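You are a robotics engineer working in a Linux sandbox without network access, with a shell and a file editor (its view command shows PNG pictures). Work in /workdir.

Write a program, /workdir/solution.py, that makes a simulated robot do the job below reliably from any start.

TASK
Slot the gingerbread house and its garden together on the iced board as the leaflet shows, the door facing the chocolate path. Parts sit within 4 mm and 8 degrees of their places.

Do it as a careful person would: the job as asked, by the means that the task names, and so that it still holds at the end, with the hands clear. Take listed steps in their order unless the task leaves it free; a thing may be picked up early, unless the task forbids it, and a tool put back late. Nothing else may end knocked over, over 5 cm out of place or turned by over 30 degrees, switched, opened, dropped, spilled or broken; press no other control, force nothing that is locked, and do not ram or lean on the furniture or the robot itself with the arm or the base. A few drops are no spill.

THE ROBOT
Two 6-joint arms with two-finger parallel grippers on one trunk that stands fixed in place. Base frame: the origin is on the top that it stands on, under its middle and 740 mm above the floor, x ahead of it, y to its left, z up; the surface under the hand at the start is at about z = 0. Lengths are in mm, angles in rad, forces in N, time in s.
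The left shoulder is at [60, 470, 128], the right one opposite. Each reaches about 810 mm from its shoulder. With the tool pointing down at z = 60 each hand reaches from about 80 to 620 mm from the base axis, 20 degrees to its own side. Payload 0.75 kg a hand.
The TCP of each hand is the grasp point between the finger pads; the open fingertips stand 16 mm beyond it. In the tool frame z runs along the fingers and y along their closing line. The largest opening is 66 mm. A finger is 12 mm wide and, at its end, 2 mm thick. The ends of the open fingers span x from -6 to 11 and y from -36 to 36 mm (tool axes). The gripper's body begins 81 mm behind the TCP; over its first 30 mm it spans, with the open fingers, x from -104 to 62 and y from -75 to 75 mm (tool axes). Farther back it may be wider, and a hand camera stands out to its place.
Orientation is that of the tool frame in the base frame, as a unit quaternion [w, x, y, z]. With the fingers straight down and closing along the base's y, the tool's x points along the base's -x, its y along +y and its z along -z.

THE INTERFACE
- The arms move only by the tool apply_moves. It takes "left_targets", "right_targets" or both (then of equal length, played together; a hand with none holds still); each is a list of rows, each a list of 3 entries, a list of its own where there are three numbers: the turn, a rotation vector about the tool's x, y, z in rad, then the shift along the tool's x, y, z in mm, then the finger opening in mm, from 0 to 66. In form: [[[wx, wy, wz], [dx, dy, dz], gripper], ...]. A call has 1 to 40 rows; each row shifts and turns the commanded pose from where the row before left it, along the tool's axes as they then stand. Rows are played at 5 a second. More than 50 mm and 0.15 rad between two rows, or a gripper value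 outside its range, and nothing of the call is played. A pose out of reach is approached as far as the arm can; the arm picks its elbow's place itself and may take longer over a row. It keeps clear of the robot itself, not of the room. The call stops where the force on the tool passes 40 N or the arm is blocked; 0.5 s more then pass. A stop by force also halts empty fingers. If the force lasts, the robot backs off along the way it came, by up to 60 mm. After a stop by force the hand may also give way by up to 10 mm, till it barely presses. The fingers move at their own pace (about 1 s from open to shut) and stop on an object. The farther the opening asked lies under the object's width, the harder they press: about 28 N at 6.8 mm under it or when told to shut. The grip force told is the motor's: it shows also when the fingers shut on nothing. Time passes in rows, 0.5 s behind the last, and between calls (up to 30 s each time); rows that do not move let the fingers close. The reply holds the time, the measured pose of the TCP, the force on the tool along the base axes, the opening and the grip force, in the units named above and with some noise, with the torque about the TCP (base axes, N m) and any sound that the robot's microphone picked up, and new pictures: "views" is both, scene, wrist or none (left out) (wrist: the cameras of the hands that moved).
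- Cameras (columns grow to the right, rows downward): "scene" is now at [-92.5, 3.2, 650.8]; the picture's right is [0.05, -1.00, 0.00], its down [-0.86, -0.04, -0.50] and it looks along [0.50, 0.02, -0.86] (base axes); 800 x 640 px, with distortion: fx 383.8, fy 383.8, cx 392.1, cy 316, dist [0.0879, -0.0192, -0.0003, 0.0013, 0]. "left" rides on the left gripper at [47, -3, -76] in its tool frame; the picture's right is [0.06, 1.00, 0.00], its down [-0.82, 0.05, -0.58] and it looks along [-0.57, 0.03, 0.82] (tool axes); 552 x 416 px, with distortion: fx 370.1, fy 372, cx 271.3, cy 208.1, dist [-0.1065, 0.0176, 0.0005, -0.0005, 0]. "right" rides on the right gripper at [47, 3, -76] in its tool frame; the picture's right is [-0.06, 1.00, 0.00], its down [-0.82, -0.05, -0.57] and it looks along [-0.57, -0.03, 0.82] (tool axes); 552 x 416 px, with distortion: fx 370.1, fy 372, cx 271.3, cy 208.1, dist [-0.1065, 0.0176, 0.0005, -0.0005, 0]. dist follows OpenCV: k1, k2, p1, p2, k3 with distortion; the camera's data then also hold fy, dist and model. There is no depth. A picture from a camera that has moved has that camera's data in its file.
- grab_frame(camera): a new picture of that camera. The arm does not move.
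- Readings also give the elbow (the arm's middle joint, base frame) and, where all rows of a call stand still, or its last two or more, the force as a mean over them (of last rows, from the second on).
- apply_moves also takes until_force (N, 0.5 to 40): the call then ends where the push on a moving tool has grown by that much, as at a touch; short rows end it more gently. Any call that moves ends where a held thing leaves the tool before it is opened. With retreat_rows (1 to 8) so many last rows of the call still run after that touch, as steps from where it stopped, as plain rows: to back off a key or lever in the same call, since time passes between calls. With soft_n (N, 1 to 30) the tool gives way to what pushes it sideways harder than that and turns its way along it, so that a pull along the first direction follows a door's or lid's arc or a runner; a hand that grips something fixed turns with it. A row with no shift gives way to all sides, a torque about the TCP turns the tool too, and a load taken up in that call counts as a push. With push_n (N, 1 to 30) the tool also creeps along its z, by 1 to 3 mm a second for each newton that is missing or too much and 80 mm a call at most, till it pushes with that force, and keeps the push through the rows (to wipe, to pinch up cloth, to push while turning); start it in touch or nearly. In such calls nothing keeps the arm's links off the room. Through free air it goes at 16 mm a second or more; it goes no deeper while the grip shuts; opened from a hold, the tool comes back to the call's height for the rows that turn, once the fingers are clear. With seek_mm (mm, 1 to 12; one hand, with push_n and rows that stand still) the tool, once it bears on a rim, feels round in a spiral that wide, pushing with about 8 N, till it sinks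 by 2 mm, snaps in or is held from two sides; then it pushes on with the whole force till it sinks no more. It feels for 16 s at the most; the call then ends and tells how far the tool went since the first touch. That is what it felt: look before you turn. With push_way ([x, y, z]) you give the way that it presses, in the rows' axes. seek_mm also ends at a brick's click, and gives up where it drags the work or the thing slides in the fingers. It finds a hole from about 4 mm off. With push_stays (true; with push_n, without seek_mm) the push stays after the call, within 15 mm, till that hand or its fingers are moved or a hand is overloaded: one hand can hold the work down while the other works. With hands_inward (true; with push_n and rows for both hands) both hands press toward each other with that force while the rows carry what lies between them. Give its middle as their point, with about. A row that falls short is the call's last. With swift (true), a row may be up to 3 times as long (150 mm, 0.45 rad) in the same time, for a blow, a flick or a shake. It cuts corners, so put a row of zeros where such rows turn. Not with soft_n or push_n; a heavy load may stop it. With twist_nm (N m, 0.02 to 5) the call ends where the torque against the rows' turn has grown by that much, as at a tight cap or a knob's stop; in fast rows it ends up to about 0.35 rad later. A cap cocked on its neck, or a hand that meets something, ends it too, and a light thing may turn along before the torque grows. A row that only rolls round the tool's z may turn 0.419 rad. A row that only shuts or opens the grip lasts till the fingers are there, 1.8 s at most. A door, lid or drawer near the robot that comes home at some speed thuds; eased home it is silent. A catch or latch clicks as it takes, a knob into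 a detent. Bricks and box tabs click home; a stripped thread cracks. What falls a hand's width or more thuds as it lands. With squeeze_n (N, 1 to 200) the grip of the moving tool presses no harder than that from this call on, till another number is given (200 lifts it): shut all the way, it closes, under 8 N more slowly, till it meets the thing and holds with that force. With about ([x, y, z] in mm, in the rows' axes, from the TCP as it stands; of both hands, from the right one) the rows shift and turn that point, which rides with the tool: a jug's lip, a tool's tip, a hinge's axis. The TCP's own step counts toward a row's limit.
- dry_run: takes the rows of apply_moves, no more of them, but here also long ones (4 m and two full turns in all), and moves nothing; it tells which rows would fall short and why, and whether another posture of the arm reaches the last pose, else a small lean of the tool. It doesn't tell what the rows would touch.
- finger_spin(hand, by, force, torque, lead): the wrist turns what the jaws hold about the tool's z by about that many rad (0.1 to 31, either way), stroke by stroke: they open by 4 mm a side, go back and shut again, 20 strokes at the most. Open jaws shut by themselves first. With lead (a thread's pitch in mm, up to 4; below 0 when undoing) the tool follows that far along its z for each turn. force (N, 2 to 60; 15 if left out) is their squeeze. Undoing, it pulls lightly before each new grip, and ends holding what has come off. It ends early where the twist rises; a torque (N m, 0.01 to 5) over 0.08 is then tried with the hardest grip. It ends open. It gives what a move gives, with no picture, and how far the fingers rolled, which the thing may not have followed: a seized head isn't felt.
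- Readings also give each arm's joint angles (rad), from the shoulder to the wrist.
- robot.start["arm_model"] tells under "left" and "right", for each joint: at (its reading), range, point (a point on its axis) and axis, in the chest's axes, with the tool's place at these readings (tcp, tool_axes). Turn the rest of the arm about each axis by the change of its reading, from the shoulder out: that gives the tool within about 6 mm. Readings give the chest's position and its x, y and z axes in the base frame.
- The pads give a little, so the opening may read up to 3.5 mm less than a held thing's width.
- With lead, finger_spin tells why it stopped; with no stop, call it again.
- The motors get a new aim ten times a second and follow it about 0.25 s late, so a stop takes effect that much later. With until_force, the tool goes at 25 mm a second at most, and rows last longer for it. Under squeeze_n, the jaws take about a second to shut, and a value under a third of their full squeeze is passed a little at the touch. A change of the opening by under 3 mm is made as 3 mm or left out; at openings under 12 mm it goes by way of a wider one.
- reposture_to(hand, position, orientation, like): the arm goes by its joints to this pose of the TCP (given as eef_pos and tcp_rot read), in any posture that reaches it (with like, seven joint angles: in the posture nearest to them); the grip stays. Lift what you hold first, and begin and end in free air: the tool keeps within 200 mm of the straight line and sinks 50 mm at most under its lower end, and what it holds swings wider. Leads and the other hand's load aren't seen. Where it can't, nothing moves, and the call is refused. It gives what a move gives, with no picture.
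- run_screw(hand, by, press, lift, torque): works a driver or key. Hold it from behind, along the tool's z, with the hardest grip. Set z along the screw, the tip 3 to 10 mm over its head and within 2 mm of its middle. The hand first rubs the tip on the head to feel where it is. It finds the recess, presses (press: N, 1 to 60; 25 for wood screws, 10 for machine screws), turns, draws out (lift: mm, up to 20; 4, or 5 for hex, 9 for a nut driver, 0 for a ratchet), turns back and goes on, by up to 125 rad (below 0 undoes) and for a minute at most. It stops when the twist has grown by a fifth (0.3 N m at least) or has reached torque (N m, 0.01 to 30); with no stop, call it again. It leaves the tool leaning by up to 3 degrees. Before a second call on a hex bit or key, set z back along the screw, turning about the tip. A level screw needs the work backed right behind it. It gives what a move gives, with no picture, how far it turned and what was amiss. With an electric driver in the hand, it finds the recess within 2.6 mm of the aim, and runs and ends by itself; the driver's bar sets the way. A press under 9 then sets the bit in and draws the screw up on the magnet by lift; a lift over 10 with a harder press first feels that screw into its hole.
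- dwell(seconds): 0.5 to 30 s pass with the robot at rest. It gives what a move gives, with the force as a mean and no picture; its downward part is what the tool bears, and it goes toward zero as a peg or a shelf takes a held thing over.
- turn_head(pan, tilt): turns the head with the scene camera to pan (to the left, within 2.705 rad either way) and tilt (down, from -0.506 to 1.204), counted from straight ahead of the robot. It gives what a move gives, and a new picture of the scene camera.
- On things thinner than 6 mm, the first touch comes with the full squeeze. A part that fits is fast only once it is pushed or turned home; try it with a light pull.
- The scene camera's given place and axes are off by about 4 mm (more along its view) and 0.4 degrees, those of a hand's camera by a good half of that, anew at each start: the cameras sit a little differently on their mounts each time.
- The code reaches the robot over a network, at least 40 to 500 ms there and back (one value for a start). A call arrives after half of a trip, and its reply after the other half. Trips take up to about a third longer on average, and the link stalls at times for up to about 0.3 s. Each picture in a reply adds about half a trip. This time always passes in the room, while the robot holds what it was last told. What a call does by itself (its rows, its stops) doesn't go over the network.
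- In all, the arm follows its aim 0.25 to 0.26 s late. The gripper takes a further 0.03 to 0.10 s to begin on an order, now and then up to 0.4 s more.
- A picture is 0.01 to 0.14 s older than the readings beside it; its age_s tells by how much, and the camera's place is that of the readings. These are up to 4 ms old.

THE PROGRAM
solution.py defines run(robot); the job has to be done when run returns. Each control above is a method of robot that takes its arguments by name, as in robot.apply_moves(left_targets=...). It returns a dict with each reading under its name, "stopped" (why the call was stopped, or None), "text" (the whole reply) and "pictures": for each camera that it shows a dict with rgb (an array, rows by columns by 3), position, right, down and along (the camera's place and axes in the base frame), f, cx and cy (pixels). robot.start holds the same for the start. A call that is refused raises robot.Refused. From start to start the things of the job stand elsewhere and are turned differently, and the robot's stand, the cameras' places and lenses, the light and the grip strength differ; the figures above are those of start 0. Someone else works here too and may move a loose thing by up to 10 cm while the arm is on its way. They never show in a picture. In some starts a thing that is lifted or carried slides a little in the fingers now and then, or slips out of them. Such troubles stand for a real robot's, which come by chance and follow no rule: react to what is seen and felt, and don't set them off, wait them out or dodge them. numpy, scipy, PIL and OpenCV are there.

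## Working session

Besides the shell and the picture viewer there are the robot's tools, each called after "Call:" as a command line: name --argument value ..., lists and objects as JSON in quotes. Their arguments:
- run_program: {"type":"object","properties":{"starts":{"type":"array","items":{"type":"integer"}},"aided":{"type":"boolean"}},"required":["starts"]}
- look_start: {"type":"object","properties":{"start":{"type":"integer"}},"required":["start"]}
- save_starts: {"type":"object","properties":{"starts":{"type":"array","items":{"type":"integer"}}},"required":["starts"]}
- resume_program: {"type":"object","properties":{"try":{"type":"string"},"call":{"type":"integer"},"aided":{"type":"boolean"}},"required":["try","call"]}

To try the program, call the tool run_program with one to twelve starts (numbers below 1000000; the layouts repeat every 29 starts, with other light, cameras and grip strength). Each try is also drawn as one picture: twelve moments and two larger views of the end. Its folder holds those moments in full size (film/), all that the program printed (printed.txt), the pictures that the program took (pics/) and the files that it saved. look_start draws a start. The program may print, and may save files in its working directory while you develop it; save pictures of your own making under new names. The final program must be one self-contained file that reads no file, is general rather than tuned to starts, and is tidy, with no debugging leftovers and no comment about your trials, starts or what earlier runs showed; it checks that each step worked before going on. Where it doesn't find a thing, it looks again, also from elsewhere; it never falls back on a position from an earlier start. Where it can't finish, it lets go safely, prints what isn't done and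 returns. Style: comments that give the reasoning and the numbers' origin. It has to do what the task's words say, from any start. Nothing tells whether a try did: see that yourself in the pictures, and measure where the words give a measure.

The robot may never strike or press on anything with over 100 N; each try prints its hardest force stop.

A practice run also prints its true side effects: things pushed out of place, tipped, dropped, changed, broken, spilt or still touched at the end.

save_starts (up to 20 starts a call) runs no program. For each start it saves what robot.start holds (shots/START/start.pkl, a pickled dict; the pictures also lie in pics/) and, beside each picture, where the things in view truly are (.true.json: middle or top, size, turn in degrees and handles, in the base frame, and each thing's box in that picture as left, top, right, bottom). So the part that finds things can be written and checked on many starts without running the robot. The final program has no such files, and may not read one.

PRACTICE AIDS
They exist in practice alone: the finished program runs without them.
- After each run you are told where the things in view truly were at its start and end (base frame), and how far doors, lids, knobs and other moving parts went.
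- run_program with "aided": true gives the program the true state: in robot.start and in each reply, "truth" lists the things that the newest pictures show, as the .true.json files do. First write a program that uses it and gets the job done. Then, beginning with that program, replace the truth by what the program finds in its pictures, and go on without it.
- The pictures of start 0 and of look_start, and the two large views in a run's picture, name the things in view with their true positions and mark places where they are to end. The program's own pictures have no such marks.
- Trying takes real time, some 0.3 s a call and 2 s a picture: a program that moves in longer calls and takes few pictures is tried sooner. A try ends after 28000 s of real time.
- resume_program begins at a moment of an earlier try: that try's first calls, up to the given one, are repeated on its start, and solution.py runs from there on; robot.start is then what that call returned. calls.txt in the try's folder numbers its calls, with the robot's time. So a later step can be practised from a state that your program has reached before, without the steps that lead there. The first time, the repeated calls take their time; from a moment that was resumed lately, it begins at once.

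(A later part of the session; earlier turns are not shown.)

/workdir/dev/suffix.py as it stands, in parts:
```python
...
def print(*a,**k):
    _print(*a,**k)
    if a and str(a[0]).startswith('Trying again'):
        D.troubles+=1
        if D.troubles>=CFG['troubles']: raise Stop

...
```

```bash
cd /workdir && ./py - <<'E'
import cv2
im=cv2.imread('runs/083_start106/dbg/0687_048_over.jpg');print(im.shape)
cv2.imwrite('tmp/m.png',cv2.resize(im[150:450,200:560],None,fx=3,fy=3,interpolation=cv2.INTER_CUBIC))
E
cat src/30_vision.py
```

```text
(640, 800, 3)
# --------------------------------------------------------------------------- seeing

class Thing:
    """A shape at a pose. It rides along with its parent: the board, a stand or a hand."""

    def __init__(self, name, shape, T=np.eye(4), parent=None):
        self.name, self.shape, self.parent = name, shape, parent
        self.T = T

    @property
    def T(self):
        return self.local if self.parent is None else self.parent.T @ self.local

    @T.setter
    def T(self, T):
        self.local = T if self.parent is None else inverse(self.parent.T) @ T

    def ride(self, parent):
        T, self.parent = self.T, parent
        self.T = T

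    def carriers(self):
        return [self] + (self.parent.carriers() if isinstance(self.parent, Thing) else [])

    def solids(self, T=None):
        T = self.T if T is None else T
        return [(solid, T @ frame) for solid, frame in self.shape.solids]

    def middle(self):
        return apply(self.T, self.shape.middle())


def solids_of(things):
    return [solid for thing in things for solid in thing.solids()]


def hidden(points, eye, solids, margin):
    result = np.zeros(len(points), bool)
    if not len(points):
        return result
    # All sight lines lie in a tube round the middle one; solids outside it are skipped.
    middle = points.mean(0)
    tube, way, length = norm(points - middle).max() + margin, unit(middle - eye), norm(middle - eye)
    for solid, T in solids:
        centre = T[:3, :3] @ solid.middle + T[:3, 3] - eye
        aside = centre - way * min(max(centre @ way, 0), length)
        if aside @ aside < (tube + solid.radius) ** 2:
            result |= solid.hides((points - T[:3, 3]) @ T[:3, :3], (eye - T[:3, 3]) @ T[:3, :3], margin)
    return result


def camera_pose(picture):
    return pose(axes_from(picture["along"], picture["right"]), picture["position"])


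class Camera:
    """A pinhole camera at the pose T, and the robot's solids as they then stand."""

    def __init__(self, picture, T, robot_solids):
        self.T, self.size = T, np.array(picture["rgb"].shape[1::-1])
        self.focal, self.centre = np.array([picture["f"], picture["fy"]]), np.array([picture["cx"], picture["cy"]])
        self.robot = [(solid, inverse(T) @ frame) for solid, frame in robot_solids]

    def pixels(self, points):
        """Of points in the camera's own axes."""
        return points[..., :2] / np.maximum(points[..., 2:], 1) * self.focal + self.centre

    def sees(self, points, solids, border=6):
        local = apply(inverse(self.T), points)
        uv = self.pixels(local)
        seen = (local[:, 2] > 30) & (uv > border).all(1) & (uv < self.size - border).all(1)
        seen[seen] = ~hidden(local[seen], np.zeros(3), self.robot, 1.5)
        seen[seen] = ~hidden(points[seen], self.T[:3, 3], solids, 0.5)
        return seen

    def visible_marks(self, thing, others):
        """Those of the thing's marks that should show, in its own axes."""
        marks, eye = thing.shape.marks, apply(inverse(thing.T), self.T[:3, 3])
        rays = unit(eye - marks["point"])
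        keep = ((marks["face"] * rays).sum(1) >= marks["least"]) & ((marks["back"] * rays).sum(1) <= 0)
        keep &= np.abs((marks["along"] * rays).sum(1)) < 0.95
        # Start each sight line clear of the surface that the mark lies on.
        starts = marks["point"] + rays * (2 + 2 * marks["radius"][:, None])
        keep[keep] = ~hidden(starts[keep], eye, thing.shape.solids, -0.6)
        solids = solids_of(other for other in others if other is not thing)
        keep[keep] = self.sees(apply(thing.T, starts[keep]), solids)
        # Biscuit in front of biscuit has no outline.
        brown = keep & (marks["colour"] == BROWN)
        beside = marks["point"][brown] + 1.5 * unit(np.cross(marks["along"], rays)[brown])
        biscuit = [(solid, T) for solid, T in solids + thing.solids() if solid.colour == BROWN]
        keep[brown] = ~hidden(apply(thing.T, beside + 150 * unit(beside - eye)), self.T[:3, 3], biscuit, 0)
        return marks[keep]

    def edges(self, marks, T):
        """For marks on a thing at T: their pixels, a stride outward across each edge, and strides per mm of shift.
        A stride is a pixel, or more from close by, since the shapes are true to about 0.3 mm only."""
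        local = inverse(self.T) @ T
        points = apply(local, marks["point"])
        uv, scale = self.pixels(points), self.focal / points[:, 2:]
        way = unit(self.pixels(points + 0.1 * marks["along"] @ local[:3, :3].T) - uv)
        normal, stride = way[:, ::-1] * (-1, 1), np.hypot(1, 0.3 * scale[:, :1])
        gain = normal * scale / stride
        gain = np.column_stack([gain, -(gain * points[:, :2]).sum(1) / points[:, 2]])
        return uv + normal * marks["radius"][:, None] * scale, normal * stride, gain @ self.T[:3, :3].T


class View(Camera):
    """A picture, freed of its distortion."""

    def __init__(self, picture, T, robot_solids):
        super().__init__(picture, T, robot_solids)
        K = np.array([[self.focal[0], 0, self.centre[0]], [0, self.focal[1], self.centre[1]], [0, 0, 1]])
        maps = cv2.initUndistortRectifyMap(K, np.array(picture["dist"], float), None, K, tuple(self.size), cv2.CV_32FC1)
        self.rgb = cv2.remap(picture["rgb"], *maps, cv2.INTER_CUBIC, borderMode=cv2.BORDER_REPLICATE)
        r, g, b = cv2.split(cv2.GaussianBlur(self.rgb.astype(np.float32), (0, 0), 0.6))
        top, low = np.maximum(np.maximum(r, g), b) + 12, np.minimum(np.minimum(r, g), b) + 12
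        # For each colour, a linear mix that falls at its edge, which places that edge without bias,
        # and a cue that does not depend on exposure and falls by about 1 there, which vouches for it.
        strength, light = 1 - low / top, np.log(b + 12)
        redness = cv2.morphologyEx((r + b - 2 * g) / top, cv2.MORPH_CLOSE,      # a white swirl on red counts as red
                                   cv2.getStructuringElement(cv2.MORPH_ELLIPSE, (7, 7)))
        self.mixes = cv2.merge([0.3 * r - b, b, 0.5 * r - g, g - r, b])
        self.cues = cv2.merge([np.clip(strength, 0.3, 0.7) / 0.3, light / 0.5, np.clip(redness, 0.2, 0.6) / 0.25,
                               np.clip((g - r) / top, -0.15, 0.2) / 0.25, light / 0.3])
        # Where each colour may be claimed: a stick only where the picture is pale and not dark.
        self.claim = np.ones_like(self.cues)
        self.claim[..., EITHER] = np.clip((0.3 - strength) / 0.1, 0, 1) * (top > 75)

    def discounting(self, things):
        """This view for seeking something else: the colours of these things are spoken for."""
        other = copy.copy(self)
        other.claim = self.claim.copy()
        for thing, (colour, taken) in itertools.product(things, ((BROWN, [BROWN, WHITE]), (RED, [RED, BROWN]))):
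            points = apply(inverse(self.T) @ thing.T, thing.shape.marks["point"][thing.shape.marks["colour"] == colour])
            if len(points) and points[:, 2].min() > 30:
                hull, mask = cv2.convexHull(np.int32(self.pixels(points))), np.zeros(self.size[::-1], np.uint8)
                cv2.fillConvexPoly(mask, hull, 1)
                cv2.polylines(mask, [hull], True, 1, int(6 * self.focal[0] / points[:, 2].mean()) + 1)
                for channel in taken:
                    other.claim[mask > 0, channel] = 0
        return other

    def patches(self, colours):
        """Where the picture is plainly one of these (brown or red) and not spoken for."""
        return np.uint8(np.any([self.cues[..., c] * self.claim[..., c] > {BROWN: 1.8, RED: 1.25}[c] for c in colours], 0))

    def near_patch(self, points, colour, distance):
        local = apply(inverse(self.T), points)
        u, v = np.clip(self.pixels(local), 0, self.size - 1).astype(int).T
        gaps = cv2.distanceTransform(1 - self.patches([colour]), cv2.DIST_L2, 3)
        return gaps[v, u] * np.abs(local[:, 2]) / self.focal[0] < distance

    def match(self, marks, uv, stride, span):
        """Each mark's best edge within span strides: how far off it is, and how clear (0 to 1)."""
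        run = np.arange(-span - 2, span + 3)
        spots = (uv[:, None] + run[:, None] * stride[:, None]).astype(np.float32)
        rows = np.arange(len(uv))
        mix, cue = (cv2.remap(image, spots, None, cv2.INTER_LINEAR, borderMode=cv2.BORDER_REPLICATE)
                    [rows, :, marks["colour"]] for image in (self.mixes, self.cues))
        either = marks["colour"] == EITHER
        fall = mix[:, :-2] - mix[:, 2:]
        clear = np.maximum(cue[:, :-4], cue[:, 1:-3]) - np.minimum(cue[:, 3:-1], cue[:, 4:])
        fall[either], clear[either] = np.abs(fall[either]), np.abs(cue[either, :-4] - cue[either, 4:])
        before, here, after, clear = fall[:, :-2], fall[:, 1:-1], fall[:, 2:], np.clip(clear, 0, 1)
        clear = clear * ((here >= before) & (here > after) & (here > 5) & (clear > 0.25))
        best = (clear * np.exp(-(run[2:-2] / (span + 1)) ** 2)).argmax(1)
        before, here, after = before[rows, best], here[rows, best], after[rows, best]
        return run[2:-2][best] + 0.5 * (before - after) / np.minimum(before - 2 * here + after, -1e-6), clear[rows, best]

    def support(self, thing, others):
        """The share of the thing's visible marks that lie on a fitting edge, and how many are visible."""
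        marks = self.visible_marks(thing, others)
        if not len(marks):
            return 0.0, 0
        offset, clear = self.match(marks, *self.edges(marks, thing.T)[:2], 2)
        return float(np.mean(np.minimum(2 * clear, 1) * np.exp(-(offset / 1.5) ** 2))), len(marks)

    def contrast(self, marks, poses, reach):
        """For each pose, how well the colours reach mm to either side of the marks' edges agree with them."""
        local = (inverse(self.T) @ poses).astype(np.float32)
        R, eye = local[:, :3, :3], inverse(local)[:, :3, 3].astype(np.float32)
        point, along, face, back = (marks[field].T.astype(np.float32) for field in ("point", "along", "face", "back"))
        shows = ((eye @ face - (face * point).sum(0) >= marks["least"] * norm(eye)[:, None])
                 & (eye @ back <= (back * point).sum(0)))
        shows &= (marks["radius"] == 0) | (2.6 * marks["radius"] > reach)      # fine piping only misleads a coarse search
        x, y, z = np.moveaxis(R @ point + local[:, :3, 3:], 1, 0)
        dx, dy, dz = np.moveaxis(R @ along, 1, 0)
        scale = np.float32(self.focal[0]) / np.maximum(z, 30)
        nx, ny = y * dz - z * dy, z * dx - x * dz
        length = np.hypot(nx, ny) + np.float32(1e-6)
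        nx, ny = nx / length, ny / length
        radius = marks["radius"].astype(np.float32)
        cells = []
        for aside in (np.where(radius > 0, 0, -reach).astype(np.float32), radius + reach):
            u = np.clip((x + aside * nx) * scale + np.float32(self.centre[0] + 0.5), 0, self.size[0] - 1)
            v = np.clip((y + aside * ny) * scale + np.float32(self.centre[1] + 0.5), 0, self.size[1] - 1)
            cells.append((v.astype(int) * self.size[0] + u.astype(int)) * 5 + marks["colour"])
        fall = self.cues.take(cells[0]) - self.cues.take(cells[1])
        fall = np.clip(np.where(marks["colour"] == EITHER, np.abs(fall), fall), -0.3, 1) * self.claim.take(cells[0])
        return (fall * shows).sum(1) / (shows.sum(1) + 3)


class Doubt:
    """How far a thing or a camera may be from where it is thought to be: standard deviations of
    shifts (mm) along and turns (degrees) about the axes of frame."""

    def __init__(self, subject, frame, shifts, turns):
        # Rounding errors in the frame would treble with each fit.
        self.subject, self.frame = subject, pose(rot(turn_of(frame)), frame[:3, 3])
        self.sigma = np.r_[np.broadcast_to(shifts, 3), np.broadcast_to(turns, 3) * DEG]

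    def slopes(self, camera, thing, points, gain):
        """Strides by which these marks move for each of the six steps."""
        sense = -1 if self.subject is camera else self.subject in thing.carriers()
        R = self.frame[:3, :3]
        return sense * np.hstack([gain @ R, np.cross(points - self.frame[:3, 3], gain) @ R])


def fit(views, things, others, doubts, begun=0.0):
    """Moves the doubted things and cameras till the things' marks lie on the pictures' edges:
    Gauss-Newton with a narrowing search, in which edges that are far off count for little.
    begun are the steps already made. It tells the sum of all steps' squares, in standard deviations."""
    sigma = np.concatenate([doubt.sigma for doubt in doubts])
    total = np.zeros(len(sigma)) + begun
    for stage, span in enumerate((6, 4, 3, 2, 2)):
        if stage % 3 == 0:
            seen = [(view, thing, view.visible_marks(thing, others)) for view in views for thing in things]
        slopes, offsets, clears = [np.zeros((0, len(sigma)))], [[]], [[]]
        for view, thing, marks in seen:
            if len(marks):
                uv, stride, gain = view.edges(marks, thing.T)
                offset, clear = view.match(marks, uv, stride, span)
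                points = apply(thing.T, marks["point"])
                slopes.append(np.hstack([doubt.slopes(view, thing, points, gain) for doubt in doubts]))
                offsets.append(offset * (clear > 0))
                clears.append(clear)
        J, offset, clear = np.vstack(slopes), np.concatenate(offsets), np.concatenate(clears)
        step = np.zeros(len(sigma))
        for _ in range(6):
            weight = clear / (1 + ((offset - J @ step) / (0.45 * span)) ** 2) ** 2 / (0.5 * span) ** 2
            step = np.linalg.solve(J.T * weight @ J + np.diag(sigma ** -2), J.T @ (weight * offset) - total / sigma ** 2)
        total += step
        for doubt, part in zip(doubts, step.reshape(-1, 6)):
            doubt.subject.T = doubt.frame @ twist(part) @ inverse(doubt.frame) @ doubt.subject.T
    return ((total / sigma) ** 2).sum()


def ranked(views, marks, poses, reach, count, penalty=0.0):
    """The indices of the poses that suit the pictures best; marks holds one set for each view."""
    chunks = np.array_split(poses, 1 + len(poses) * max(map(len, marks)) // 200000)
    scores = np.mean([np.concatenate([view.contrast(own, chunk, np.float32(reach)) for chunk in chunks])
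                      for view, own in zip(views, marks)], 0)
    return np.argsort(penalty - scores)[:count]


def unlike(poses, shape, distance, count):
    """The indices of the first poses that differ from all earlier ones by more than distance."""
    points = apply(poses, shape.skin[::1 + len(shape.skin) // 12])
    left, chosen = np.arange(len(poses)), []
    while len(left) and len(chosen) < count:
        chosen.append(left[0])
        left = left[norm(points[left] - points[left[0]]).mean(1) > distance]
    return chosen


def joint_support(views, thing, others):
    shares, counts = np.transpose([view.support(thing, others) for view in views])
    return shares @ counts / (counts.sum() + 5)


def locate(views, thing, others, doubt):
    """Finds the thing within the doubt about it and tells its support. Repeating patterns would trap
    a plain fit, so a narrowing swarm of random poses goes first, and the best few are fitted."""
    start, frame, random = thing.T, doubt.frame, np.random.default_rng(1)
    marks = [random.permutation(view.visible_marks(thing, others))[:160] for view in views]
    if sum(map(len, marks)) < 8:
        return 0.0
    steps, reach = np.zeros((1, 6)), min(max(doubt.sigma[:3].max(), 1.5), 3.0)
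    for scale, share in ((1.3, 1), (0.5, 0.8), (0.25, 0.5)):
        steps = np.vstack([steps, random.choice(steps, 1500) + scale * doubt.sigma * random.normal(size=(1500, 6))])
        poses = frame @ twist(steps) @ inverse(frame) @ start
        order = ranked(views, marks, poses, max(share * reach, 1.0), 200, 0.004 * ((steps / doubt.sigma) ** 2).sum(1))
        steps = steps[order[unlike(poses[order], thing.shape, scale * reach, 20)]]
    results = []
    for step in np.vstack([steps[:3], np.zeros(6)]):
        thing.T = frame @ twist(step) @ inverse(frame) @ start
        strain = fit(views, [thing], others, [doubt], step)
        results.append((joint_support(views, thing, others), strain, thing.T))
    support, _, thing.T = max(results, key=lambda result: result[0] - 0.003 * result[1])
    return support


def overlap(shape, poses, things):
    """How deep the shape, at each of these poses, would stick in the things or in the table."""
    points = apply(poses, shape.skin[::1 + len(shape.skin) // 60])
    depth = -points[..., 2].min(-1)
    for solid, T in solids_of(things):
        depth = np.maximum(depth, -solid.distance(apply(inverse(T), points)).min(-1))
    return depth


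def hunt(views, thing, others, poses, shifts, turns, give, tries=8):
    """Finds the thing near one of very many poses, which more and more marks thin out. It may not stick
    deeper than give in what else is known. It tells how well both edges and colours suit it, from 0 to 1."""
    marks = np.random.default_rng(0).permutation(thing.shape.marks)
    for used, count in ((80, 5000), (500, 1000)):
        poses = poses[ranked(views, [marks[:used]] * len(views), poses, 3, count)] if len(poses) else poses
    poses = poses[overlap(thing.shape, poses, others) < give]
    results = [(0.0, thing.T)]
    for thing.T in poses[unlike(poses, thing.shape, 8, tries)]:
        support = locate(views, thing, others, Doubt(thing, shift(thing.middle()), shifts, turns))
        colours = np.mean([view.contrast(view.visible_marks(thing, others), thing.T[None], np.float32(2))
                           for view in views])
        results.append((np.sqrt(support * max(colours, 0)), thing.T))
    score, thing.T = max(results, key=lambda result: result[0])
    return score


def camera_doubt(camera):
    """What is left after calibration: the arm's play and sag."""
    return Doubt(camera, camera.T, 1.0, 0.3)


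def information(camera, subject, landmarks, others):
    """What a picture would tell of the subject's pose, when the landmarks have to fix the camera's own."""
    doubts = [Doubt(subject, shift(subject.middle()), 1, 1), camera_doubt(camera)]
    H = np.diag(np.r_[np.zeros(6), doubts[1].sigma ** -2])
    for thing in [subject] + landmarks:
        marks = camera.visible_marks(thing, others)
        if len(marks):
            points, gain = apply(thing.T, marks["point"]), camera.edges(marks, thing.T)[2]
            J = np.hstack([doubt.slopes(camera, thing, points, gain) for doubt in doubts])
            H += J.T @ J / 3.0 ** 2         # neighbouring marks err alike, so each counts as 3 strides
    return H[:6, :6] - H[:6, 6:] @ np.linalg.solve(H[6:, 6:], H[6:, :6])
```

View /workdir/tmp/m.png

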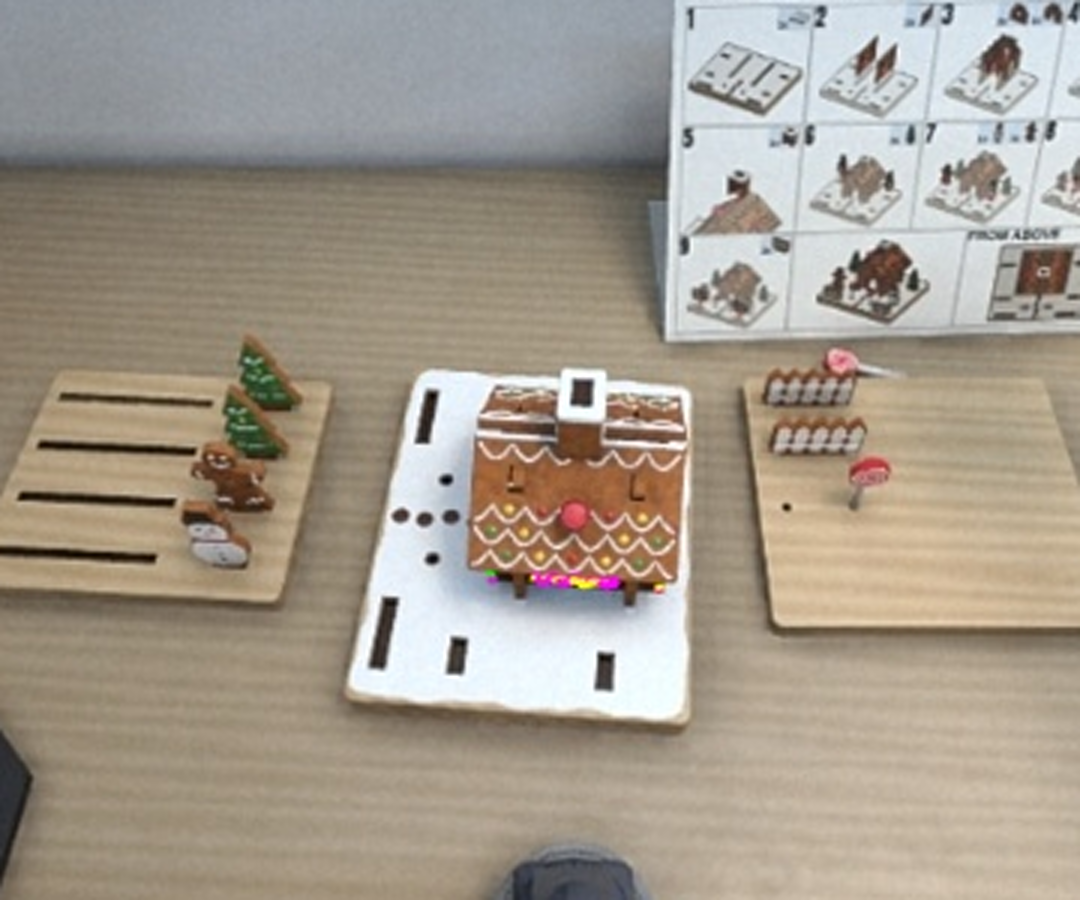

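```bash
cd /workdir && grep -v '^$' runs/083_start96/printed.txt | grep -n -E "chimney" | cut -c1-210 | head -50; grep -v '^$' runs/083_start106/printed.txt | grep -B8 -A3 -E "missed the roof|no clear way" | cut -c1-210;  grep -v '^$' runs/083_start94/printed.txt | grep -B9 -A8 -E "not seen" | cut -c1-210
```

```text
16:  42  134   85s   find chimney 0.29 [ 253.9 -361.6   27.8]  2s
21:  48  157  111s   find chimney 0.30 [ 394.9 -338.6   38.1]  4s
24:  52  170  120s   find chimney 0.17 [ 336.9 -109.4   39.6]  2s
27:  56  180  133s   find chimney 0.20 [ 463.7 -253.2   23.1]  2s
30:  60  190  144s   find chimney 0.10 [ 522.6 -157.7   20.8]  3s
42: 115  307  200s   find chimney 0.19 [ 341.3 -129.    19.2]  1s
45: 121  323  208s   find chimney 0.00 [ 341.3 -129.    19.2]  0s
155: 729 1215  718s    find chimney 0.13 [323.4 445.7  27.9]  1s
157: 733 1228  724s    find chimney 0.00 [323.4 445.7  27.9]  0s
159: 737 1240  730s    find chimney 0.00 [323.4 445.7  27.9]  0s
161: 746 1268  743s    find chimney 0.00 [323.4 445.7  27.9]  0s
175:Trying again: no chimney can be brought to its place.
187: 830 1400  830s    find chimney 0.11 [275.5 439.7  30.8]  1s
189: 834 1412  836s    find chimney 0.00 [275.5 439.7  30.8]  0s
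191: 838 1424  841s    find chimney 0.00 [275.5 439.7  30.8]  0s
193: 850 1455  856s    find chimney 0.00 [275.5 439.7  30.8]  0s
194:Trying again: no chimney can be brought to its place.
206: 866 1512  888s    find chimney 0.13 [321.1 451.9  36.3]  1s
208: 870 1520  893s    find chimney 0.00 [321.1 451.9  36.3]  0s
210: 874 1530  899s    find chimney 0.14 [270.1 434.3  30.3]  1s
212: 883 1559  914s    find chimney 0.00 [270.1 434.3  30.3]  0s
213:Trying again: no chimney can be brought to its place.
225: 899 1616  947s    find chimney 0.00 [270.1 434.3  30.3]  0s
227: 903 1623  952s    find chimney 0.00 [270.1 434.3  30.3]  0s
229: 907 1633  958s    find chimney 0.00 [270.1 434.3  30.3]  0s
231: 916 1661  973s    find chimney 0.00 [270.1 434.3  30.3]  0s
232:Trying again: no chimney can be brought to its place.
244: 932 1717 1008s    find chimney 0.12 [275.4 440.1  29.9]  1s
246: 936 1731 1014s    find chimney 0.00 [275.4 440.1  29.9]  0s
248: 940 1742 1020s    find chimney 0.00 [275.4 440.1  29.9]  0s
250: 945 1761 1030s    find chimney 0.12 [ 456.4 -151.9   21.2]  1s
252: 949 1770 1035s    find chimney 0.00 [ 456.4 -151.9   21.2]  0s
254: 954 1792 1044s    find chimney 0.00 [ 456.4 -151.9   21.2]  0s
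256: 958 1802 1049s    find chimney 0.00 [ 456.4 -151.9   21.2]  0s
258: 962 1812 1055s    find chimney 0.00 [ 456.4 -151.9   21.2]  0s
260: 967 1830 1064s    find chimney 0.00 [ 456.4 -151.9   21.2]  0s
262: 972 1851 1074s    find chimney 0.00 [ 456.4 -151.9   21.2]  0s
264: 976 1863 1080s    find chimney 0.00 [ 456.4 -151.9   21.2]  0s
441:1915 3302 2024s    find chimney 0.00 [ 456.4 -151.9   21.2]  0s
443:1919 3313 2028s    find chimney 0.00 [ 456.4 -151.9   21.2]  0s
445:1923 3324 2033s    find chimney 0.00 [ 456.4 -151.9   21.2]  0s
447:1933 3345 2043s    find chimney 0.13 [ 434.7 -188.1   35.2]  1s
478:Trying again: no chimney can be brought to its place.
490:1978 3502 2113s    find chimney 0.00 [ 434.7 -188.1   35.2]  0s
492:1982 3509 2116s    find chimney 0.00 [ 434.7 -188.1   35.2]  0s
494:1986 3519 2120s    find chimney 0.00 [ 434.7 -188.1   35.2]  0s
496:1993 3537 2128s    find chimney 0.17 [ 436.3 -199.5   38. ]  1s
497:Trying again: no chimney can be brought to its place.
509:2011 3600 2152s    find chimney 0.00 [ 436.3 -199.5   38. ]  0s
511:2015 3607 2155s    find chimney 0.00 [ 436.3 -199.5   38. ]  0s
 456  783  467s   open right from 18.9/6 to 36.7/0
 465  792  471s    pin roof panel True  moved [-0.4  2.9  1.4] [0.4 0.5 0.6] 
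 465  792  471s   measured 0.73/250 0.79/469 board 0.00/0 0.99/97 off goal [ 0.   0.3 -1.3] [-0.1 -0.   0.4] miss 1.4 0.3 cams 1.9 0.5
 466  793  472s  overview fen 0.38/151 fen 0.32/151 roo 0.24/545 chi 0.22/138 lol 0.28/88
 466  793  473s  route roof panel right 2.2 [50.  0. 17.] w20 z[ 0.   0.1 -1. ] b30  1s
 466  793  473s  TAKE right roof panel [50.  0. 17.] w20 z[ 0.   0.1 -1. ] b30
 468  799  475s   pin roof panel True 0.73/252 moved [-12.5   0.1   0.2] [-1.2 -0.2 -0.8] 
 478  808  480s   slide right 42 in 7, short 8.0, aside 0.9 f [-3.6, -0.4, 16.7]
Trying again: the fingers missed the roof panel.
 485  814  482s  RECOVER
 488  824  487s   fitting board True [288.1  28.8] 175.4 0.65/1035
 488  824  489s   fitting leaflet True [ 501.7 -293.6] -88.4 0.50/639
--
1077 1784 1132s   measured 0.62/32 0.64/87 board 0.98/46 0.86/57 off goal [-0.5 -0.2  0.3] [-1.4 -0.2 -1. ] miss 1.1 1.7 cams 0.3 1.3
1080 1788 1135s   open left from 7.6/15 to 24.6/0
1091 1798 1142s    pin snowman True  moved [ 0.3 -0.8 -1.1] [1.4 0.3 0.4] 
1091 1798 1142s   measured 0.63/34 0.62/99 board 0.96/108 0.85/56 off goal [-0.4  0.2 -0.9] [ 0.2  0.1 -0.4] miss 1.0 0.5 cams 0.3 1.1
1092 1800 1144s  overview
1092 1800 1175s  route lollipop right 12.7 [ 0.  4. 33.] w6 z[-0. -1.  0.] b18 ('via', True, array([ 143.2, -241.6,    3.3])) 31s
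1092 1800 1177s  route lollipop left 4.4 [ 0.  0. 58.] w30 z[ 0.6  0.5 -0.6] b30  1s
1092 1800 1177s  TAKE left lollipop [ 0.  0. 58.] w30 z[ 0.6  0.5 -0.6] b30
Trying again: the left arm finds no clear way.
1093 1830 1195s  RECOVER
1095 1841 1199s   fitting board True [288.1  28.8] 175.4 0.65/1322
1095 1841 1199s   fitting leaflet True [ 506.7 -293.8] -89.1 0.65/639
1294 2262 1384s   GRASP right w30.0 in 5: from 31.2 to 28.2/6
1300 2268 1387s  INSERT right lollipop [ 36. -75.  14.]
1310 2298 1409s    pin lollipop True  moved [1.5 1.4 1.7] [ 4.2 -6.   0.4] 
1310 2298 1409s   measured 0.49/20 0.50/85 0.66/94 board 0.98/60 0.99/74 0.98/78 off goal [ 0.4  0.2 32.3] [ 4.  -6.   0.6] miss 32.3 7.2 cams 0.5 0.3 0.5
1326 2318 1424s    pin lollipop True  moved [0.  0.3 0.8] [0.6 0.2 0.8] 
1326 2318 1424s   measured 0.57/13 0.46/81 board 0.96/42 0.99/83 off goal [0.9 1.1 3.4] [0.7 0.2 1.1] miss 3.7 1.3 cams 0.5 0.2
1332 2327 1435s    pin lollipop False 0.30/15 0.43/79 moved [ 0. -0.  0.] [ 0. -0. -0.] 
1334 2333 1443s    pin lollipop False 0.48/13 0.43/79 0.34/71 moved [ 0. -0.  0.] [-0.  0.  0.] 
1336 2337 1449s    pin lollipop False 0.42/14 0.42/79 0.34/71 0.31/71 moved [ 0. -0.  0.] [-0. -0.  0.] 
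Trying again: the lollipop is not seen where it should be.
1343 2346 1455s  RECOVER
1346 2354 1461s   fitting board True [314.7  -7.2] -0.8 0.70/1045
1346 2354 1461s   fitting leaflet True [ 521.8 -294. ] -90.9 0.51/377
1346 2354 1461s   fitting rack True [362.9 352.9] -97.6 0.72/200
1346 2354 1461s   fitting tray True [ 364.3 -232.4] -91.1 0.58/487
1351 2370 1475s   in hand True [ 0.6 -0.2 -1.1] [ 2.2 -0.7 -0.7]
1353 2380 1481s   fitting board True [314.7  -7.2] -0.8 0.70/1047
1353 2380 1482s   fitting leaflet True [ 521.8 -294. ] -90.9 0.51/379
```

```bash
cd /workdir && grep -v '^$' runs/083_start96/printed.txt | sed -n '1,48p;150,176p' | cut -c1-170; grep -v '^$' runs/083_start96/printed.txt | grep -E "chimney" | tail -12 | cut -c1-200; cat dev/top.py | head -20; ./py dev/top.py 9; ls runs/083_start96/pics | head -40 | tr '\n' ' '
```

```text
   2    2    4s  fitting leaflet True [ 523.  -290.4] -88.4 0.41/569
   5   11   12s  fitting board True [327.7  48.2] -93.5 0.91/369
   5   11   13s  fitting leaflet True [ 528.6 -293.9] -88.5 0.54/639
   5   11   19s  fitting rack True [371.4 409.2] -83.3 0.64/943
   5   11   20s  fitting tray True [ 366.4 -191.6] -89.8 0.63/503
  17   58   42s  calib (array([  4.6,   4.2,  -2.2,  13.9,  27.7, -12.2]), array([ 2.2, -0.6,  3.8, -2.7,  2.1,  0.9])) (array([-0., -0., -0., -0.,  0.,  0.]), array([0.,
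  31  106   66s  calib (array([  5.4,   4.6,  -4.1,  13.6,  27.6, -15.4]), array([ 1.8, -0.9,  4.4, -2.5,  2.6,  1.2])) (array([ 16. ,   7.5,  -5.5, -20.6, -23.3, -95.7])
  34  112   70s  fitting board True [329.4  43.6] -92.9 0.98/369
  34  112   70s  fitting leaflet True [ 533.9 -298.3] -87.5 0.51/639
  34  112   70s  fitting rack True [369.2 404. ] -82.8 0.79/944
  34  112   70s  fitting tray True [ 369.2 -195. ] -88.9 0.63/503
  34  112   70s  overview
  38  124   77s  seek tray True [ 368.  -194.7] 0.60/333 0.47/204
  38  124   77s  identify at [ 268.8 -323.9   15. ]
  42  134   83s   find roof panel 0.50 [ 270.  -326.7   32. ]  2s
  42  134   85s   find chimney 0.29 [ 253.9 -361.6   27.8]  2s
  42  134   87s   find lollipop 0.26 [ 274.  -305.    30.1]  3s
  44  142   93s   find roof panel 0.60 [ 270.  -326.6   31.8]  3s
  44  142   93s  identify at [ 408.6 -372.2   15. ]
  48  157  107s   find roof panel 0.81 [ 407.7 -368.7   29.7]  7s
  48  157  111s   find chimney 0.30 [ 394.9 -338.6   38.1]  4s
  48  157  114s   find lollipop 0.33 [ 416.  -395.6   25.6]  3s
  48  157  114s  identify at [ 339.3 -122.6   15. ]
  52  170  120s   find chimney 0.17 [ 336.9 -109.4   39.6]  2s
  52  170  126s   find lollipop 0.85 [ 326.8 -128.9    5.3]  5s
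  52  170  126s  identify at [ 461.4 -266.9   15. ]
  56  180  133s   find chimney 0.20 [ 463.7 -253.2   23.1]  2s
  56  180  136s   find lollipop 0.87 [ 466.  -248.8    3.2]  3s
  56  180  136s  identify at [ 477.  -180.2   15. ]
  60  190  144s   find chimney 0.10 [ 522.6 -157.7   20.8]  3s
  74  229  164s  overview lol 0.38/74
  74  229  171s  route lollipop None inf   6s
  74  229  172s  DRAG find_shove [ 326.8 -128.9    5.3] ('right', '11', array([ 292.2, -130.6,   11. ]), array([ 0. , -0.2, -1. ]), array([  0.5, -40. ,   0. ])) 1s
 105  273  186s  LOSE lollipop
 108  287  191s  fitting board True [329.4  43.6] -92.9 0.98/369
 108  287  191s  fitting leaflet True [ 533.7 -293.5] -87.5 0.46/639
 108  287  192s  fitting rack True [369.2 404. ] -82.8 0.79/944
 108  287  192s  fitting tray True [ 369.2 -214. ] -87.1 0.68/440
 108  287  192s  overview lol 0.38/61
 108  287  192s  identify at [ 338.9 -122.2   15. ]
 112  299  195s   open right from 0.0/14 to 65.7/0
 115  307  200s   find chimney 0.19 [ 341.3 -129.    19.2]  1s
 115  307  201s   find lollipop 0.76 [ 326.8 -128.9    3.9]  1s
 117  315  204s  identify at [ 461.6 -183.9   15. ]
 121  323  208s   find chimney 0.00 [ 341.3 -129.    19.2]  0s
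 133  354  225s  overview lol 0.39/61
 133  354  236s  route lollipop right 11.5 [ 0.  4. 33.] w6 z[-0. -1.  0.] b18 ('via', True, array([ 93.4, -78.3,   3.3])) 12s
 133  354  236s  TAKE right lollipop [ 0.  4. 33.] w6 z[-0. -1.  0.] b18
 722 1196  709s   fitting leaflet True [ 537.  -293.1] -88.9 0.52/639
 722 1196  709s   fitting rack True [369.7 403.9] -82.9 0.73/554
 722 1196  709s   fitting tray True [ 369.1 -213.9] -86.9 0.64/464
 722 1196  709s   overview lol 0.39/61
 722 1196  709s   identify at [371.5 403.8  15. ]
 729 1215  718s    find chimney 0.13 [323.4 445.7  27.9]  1s
 729 1215  718s   identify at [321.1 401.6  15. ]
 733 1228  724s    find chimney 0.00 [323.4 445.7  27.9]  0s
 733 1228  724s   identify at [271.5 394.1  15. ]
 737 1240  730s    find chimney 0.00 [323.4 445.7  27.9]  0s
 742 1254  737s   identify at [ 464.6 -183.4   15. ]
 746 1268  743s    find chimney 0.00 [323.4 445.7  27.9]  0s
 755 1293  757s  route roof panel right 1.8 [50.  0. 17.] w20 z[ 0.  0. -1.] b30  0s
 755 1293  757s  TAKE right roof panel [50.  0. 17.] w20 z[ 0.  0. -1.] b30
 760 1303  761s   pin roof panel True 0.74/290 moved [-7.9  3.  -0.6] [ 0.  -0.2 -0.2] 
 776 1320  767s   GRASP right w20.0 in 5: from 22.7 to 18.7/6
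 784 1326  772s  INSERT right roof panel [  0.8  35.  142.4]
 790 1340  784s    pin roof panel True  moved [-0.6 -1.8  0.1] [ 1.1 -0.1 -0.2] 
 790 1340  784s   measured 0.61/203 0.80/422 0.66/213 board 0.73/21 0.97/94 0.96/31 off goal [ -3.7 -23.5  26.1] [ 0.6 -0.4  0.1] miss 35.0 0.8 cams 3.3 1.2 0.9
 809 1359  804s    pin roof panel True  moved [-0.2 -0.1 -0.5] [ 1.1  0.3 -0.4] 
 809 1359  804s   measured 0.66/194 0.76/417 board 0.19/5 0.98/111 off goal [ 0.2 -0.3  0. ] [ 1.   0.  -0.2] miss 0.9 1.0 cams 3.0 0.4
 812 1363  808s   open right from 18.9/6 to 36.9/0
 821 1371  813s    pin roof panel True  moved [-0.1 -0.5 -0.4] [-1.1 -0.3  0.2] 
 821 1371  813s   measured 0.77/265 0.78/504 board 0.98/21 0.98/119 off goal [ 0.3 -0.5 -0.7] [-0.1 -0.1 -0.1] miss 1.1 0.3 cams 0.8 0.4
 822 1372  815s  overview fen 0.39/151 lol 0.36/49
Trying again: no chimney can be brought to its place.
 822 1372  815s  RECOVER
2131 3966 2300s    find chimney 0.00 [ 400.2 -201.5   29.7]  0s
2135 3976 2305s    find chimney 0.64 [ 459.8 -167.4   26.4]  1s
2137 3981 2309s    find chimney 0.62 [ 461.3 -167.5   26. ]  2s
2161 4071 2353s  route chimney right 2.0 [ 0.  0. 30.] w28 z[ 0.5 -0.  -0.9] b42  1s
2161 4071 2353s  TAKE right chimney [ 0.  0. 30.] w28 z[ 0.5 -0.  -0.9] b42
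2166 4083 2356s   pin chimney True 0.68/76 moved [ 0.2 -0.4 -1.6] [ 1.4 -0.4 -0.2] 
2194 4110 2367s  INSERT right chimney [  0.   35.  142.6]
2200 4124 2377s    pin chimney True  moved [ 1.7 -0.2 -1.7] [-2.6 -2.7  0.1] 
2217 4142 2394s    pin chimney True  moved [-0.1 -0.6 -1.2] [ 0.4  0.6 -0.5] 
2230 4155 2400s    pin chimney True  moved [-0.6 -0.6  2.2] [-0.2 -0.3  0.3] 
2253 4235 2442s    pin chimney True  moved [-0.5  0.1  0.8] [ 0.1 -1.4  0.5] 
END wall 0.9 0.6; END wall 1.4 1.1; END door gable 2.0 0.5; END window gable 0.9 0.5; END roof panel 1.6 0.2; END roof panel 1.5 0.3; END chimney 0.4 1.6; END tree 0.7 0.7; END tree 0.5 0.4; END man 0
from lib import *
def top(room,text='',s=1.25,extra=()):
    im=np.full((int(480*s),int(520*s),3),235,np.uint8)
    def px(p): return np.int32(np.round(np.c_[(80-p[:,1])*s,(560-p[:,0])*s]))
    for t in sorted(room.things(),key=lambda t:apply(t.T,t.shape.skin)[:,2].max()):
        P=apply(t.T,t.shape.skin)
        if t.name=='lollipop':
            for part in (P[t.shape.skin[:,2]>=44],P[t.shape.skin[:,2]<=44]): cv2.fillConvexPoly(im,cv2.convexHull(px(part)),(220,30,30))
        else:
            c={'board':(255,255,255),'tray':(200,170,120),'rack':(200,170,120),'leaflet':(170,190,230)}.get(t.name,(150,90,40))
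            h=cv2.convexHull(px(P));cv2.fillConvexPoly(im,h,c);cv2.polylines(im,[h],True,(0,0,0))
    for a,b in extra: cv2.arrowedLine(im,*map(tuple,px(np.array([a,b]))),(0,0,255),2)
    return label(im,text)
if __name__=='__main__':
    montage([top(true_room(int(n)),n) for n in sys.argv[1:]],3)
000_left.json 000_left.png 000_right.json 000_right.png 000_scene.json 000_scene.png 006_scene.json 006_scene.png 009_left.json 009_left.png 012_left.json 012_left.png 015_left.json 015_left.png 018_left.json 018_left.png 021_left.json 021_left.png 024_left.json 024_left.png 028_right.json 028_right.png 031_right.json 031_right.png 034_right.json 034_right.png 039_right.json 039_right.png 042_right.json 042_right.png 044_right.json 044_right.png 047_scene.json 047_scene.png 048_scene.json 048_scene.png 050_right.json 050_right.png 053_right.json 053_right.png 
```

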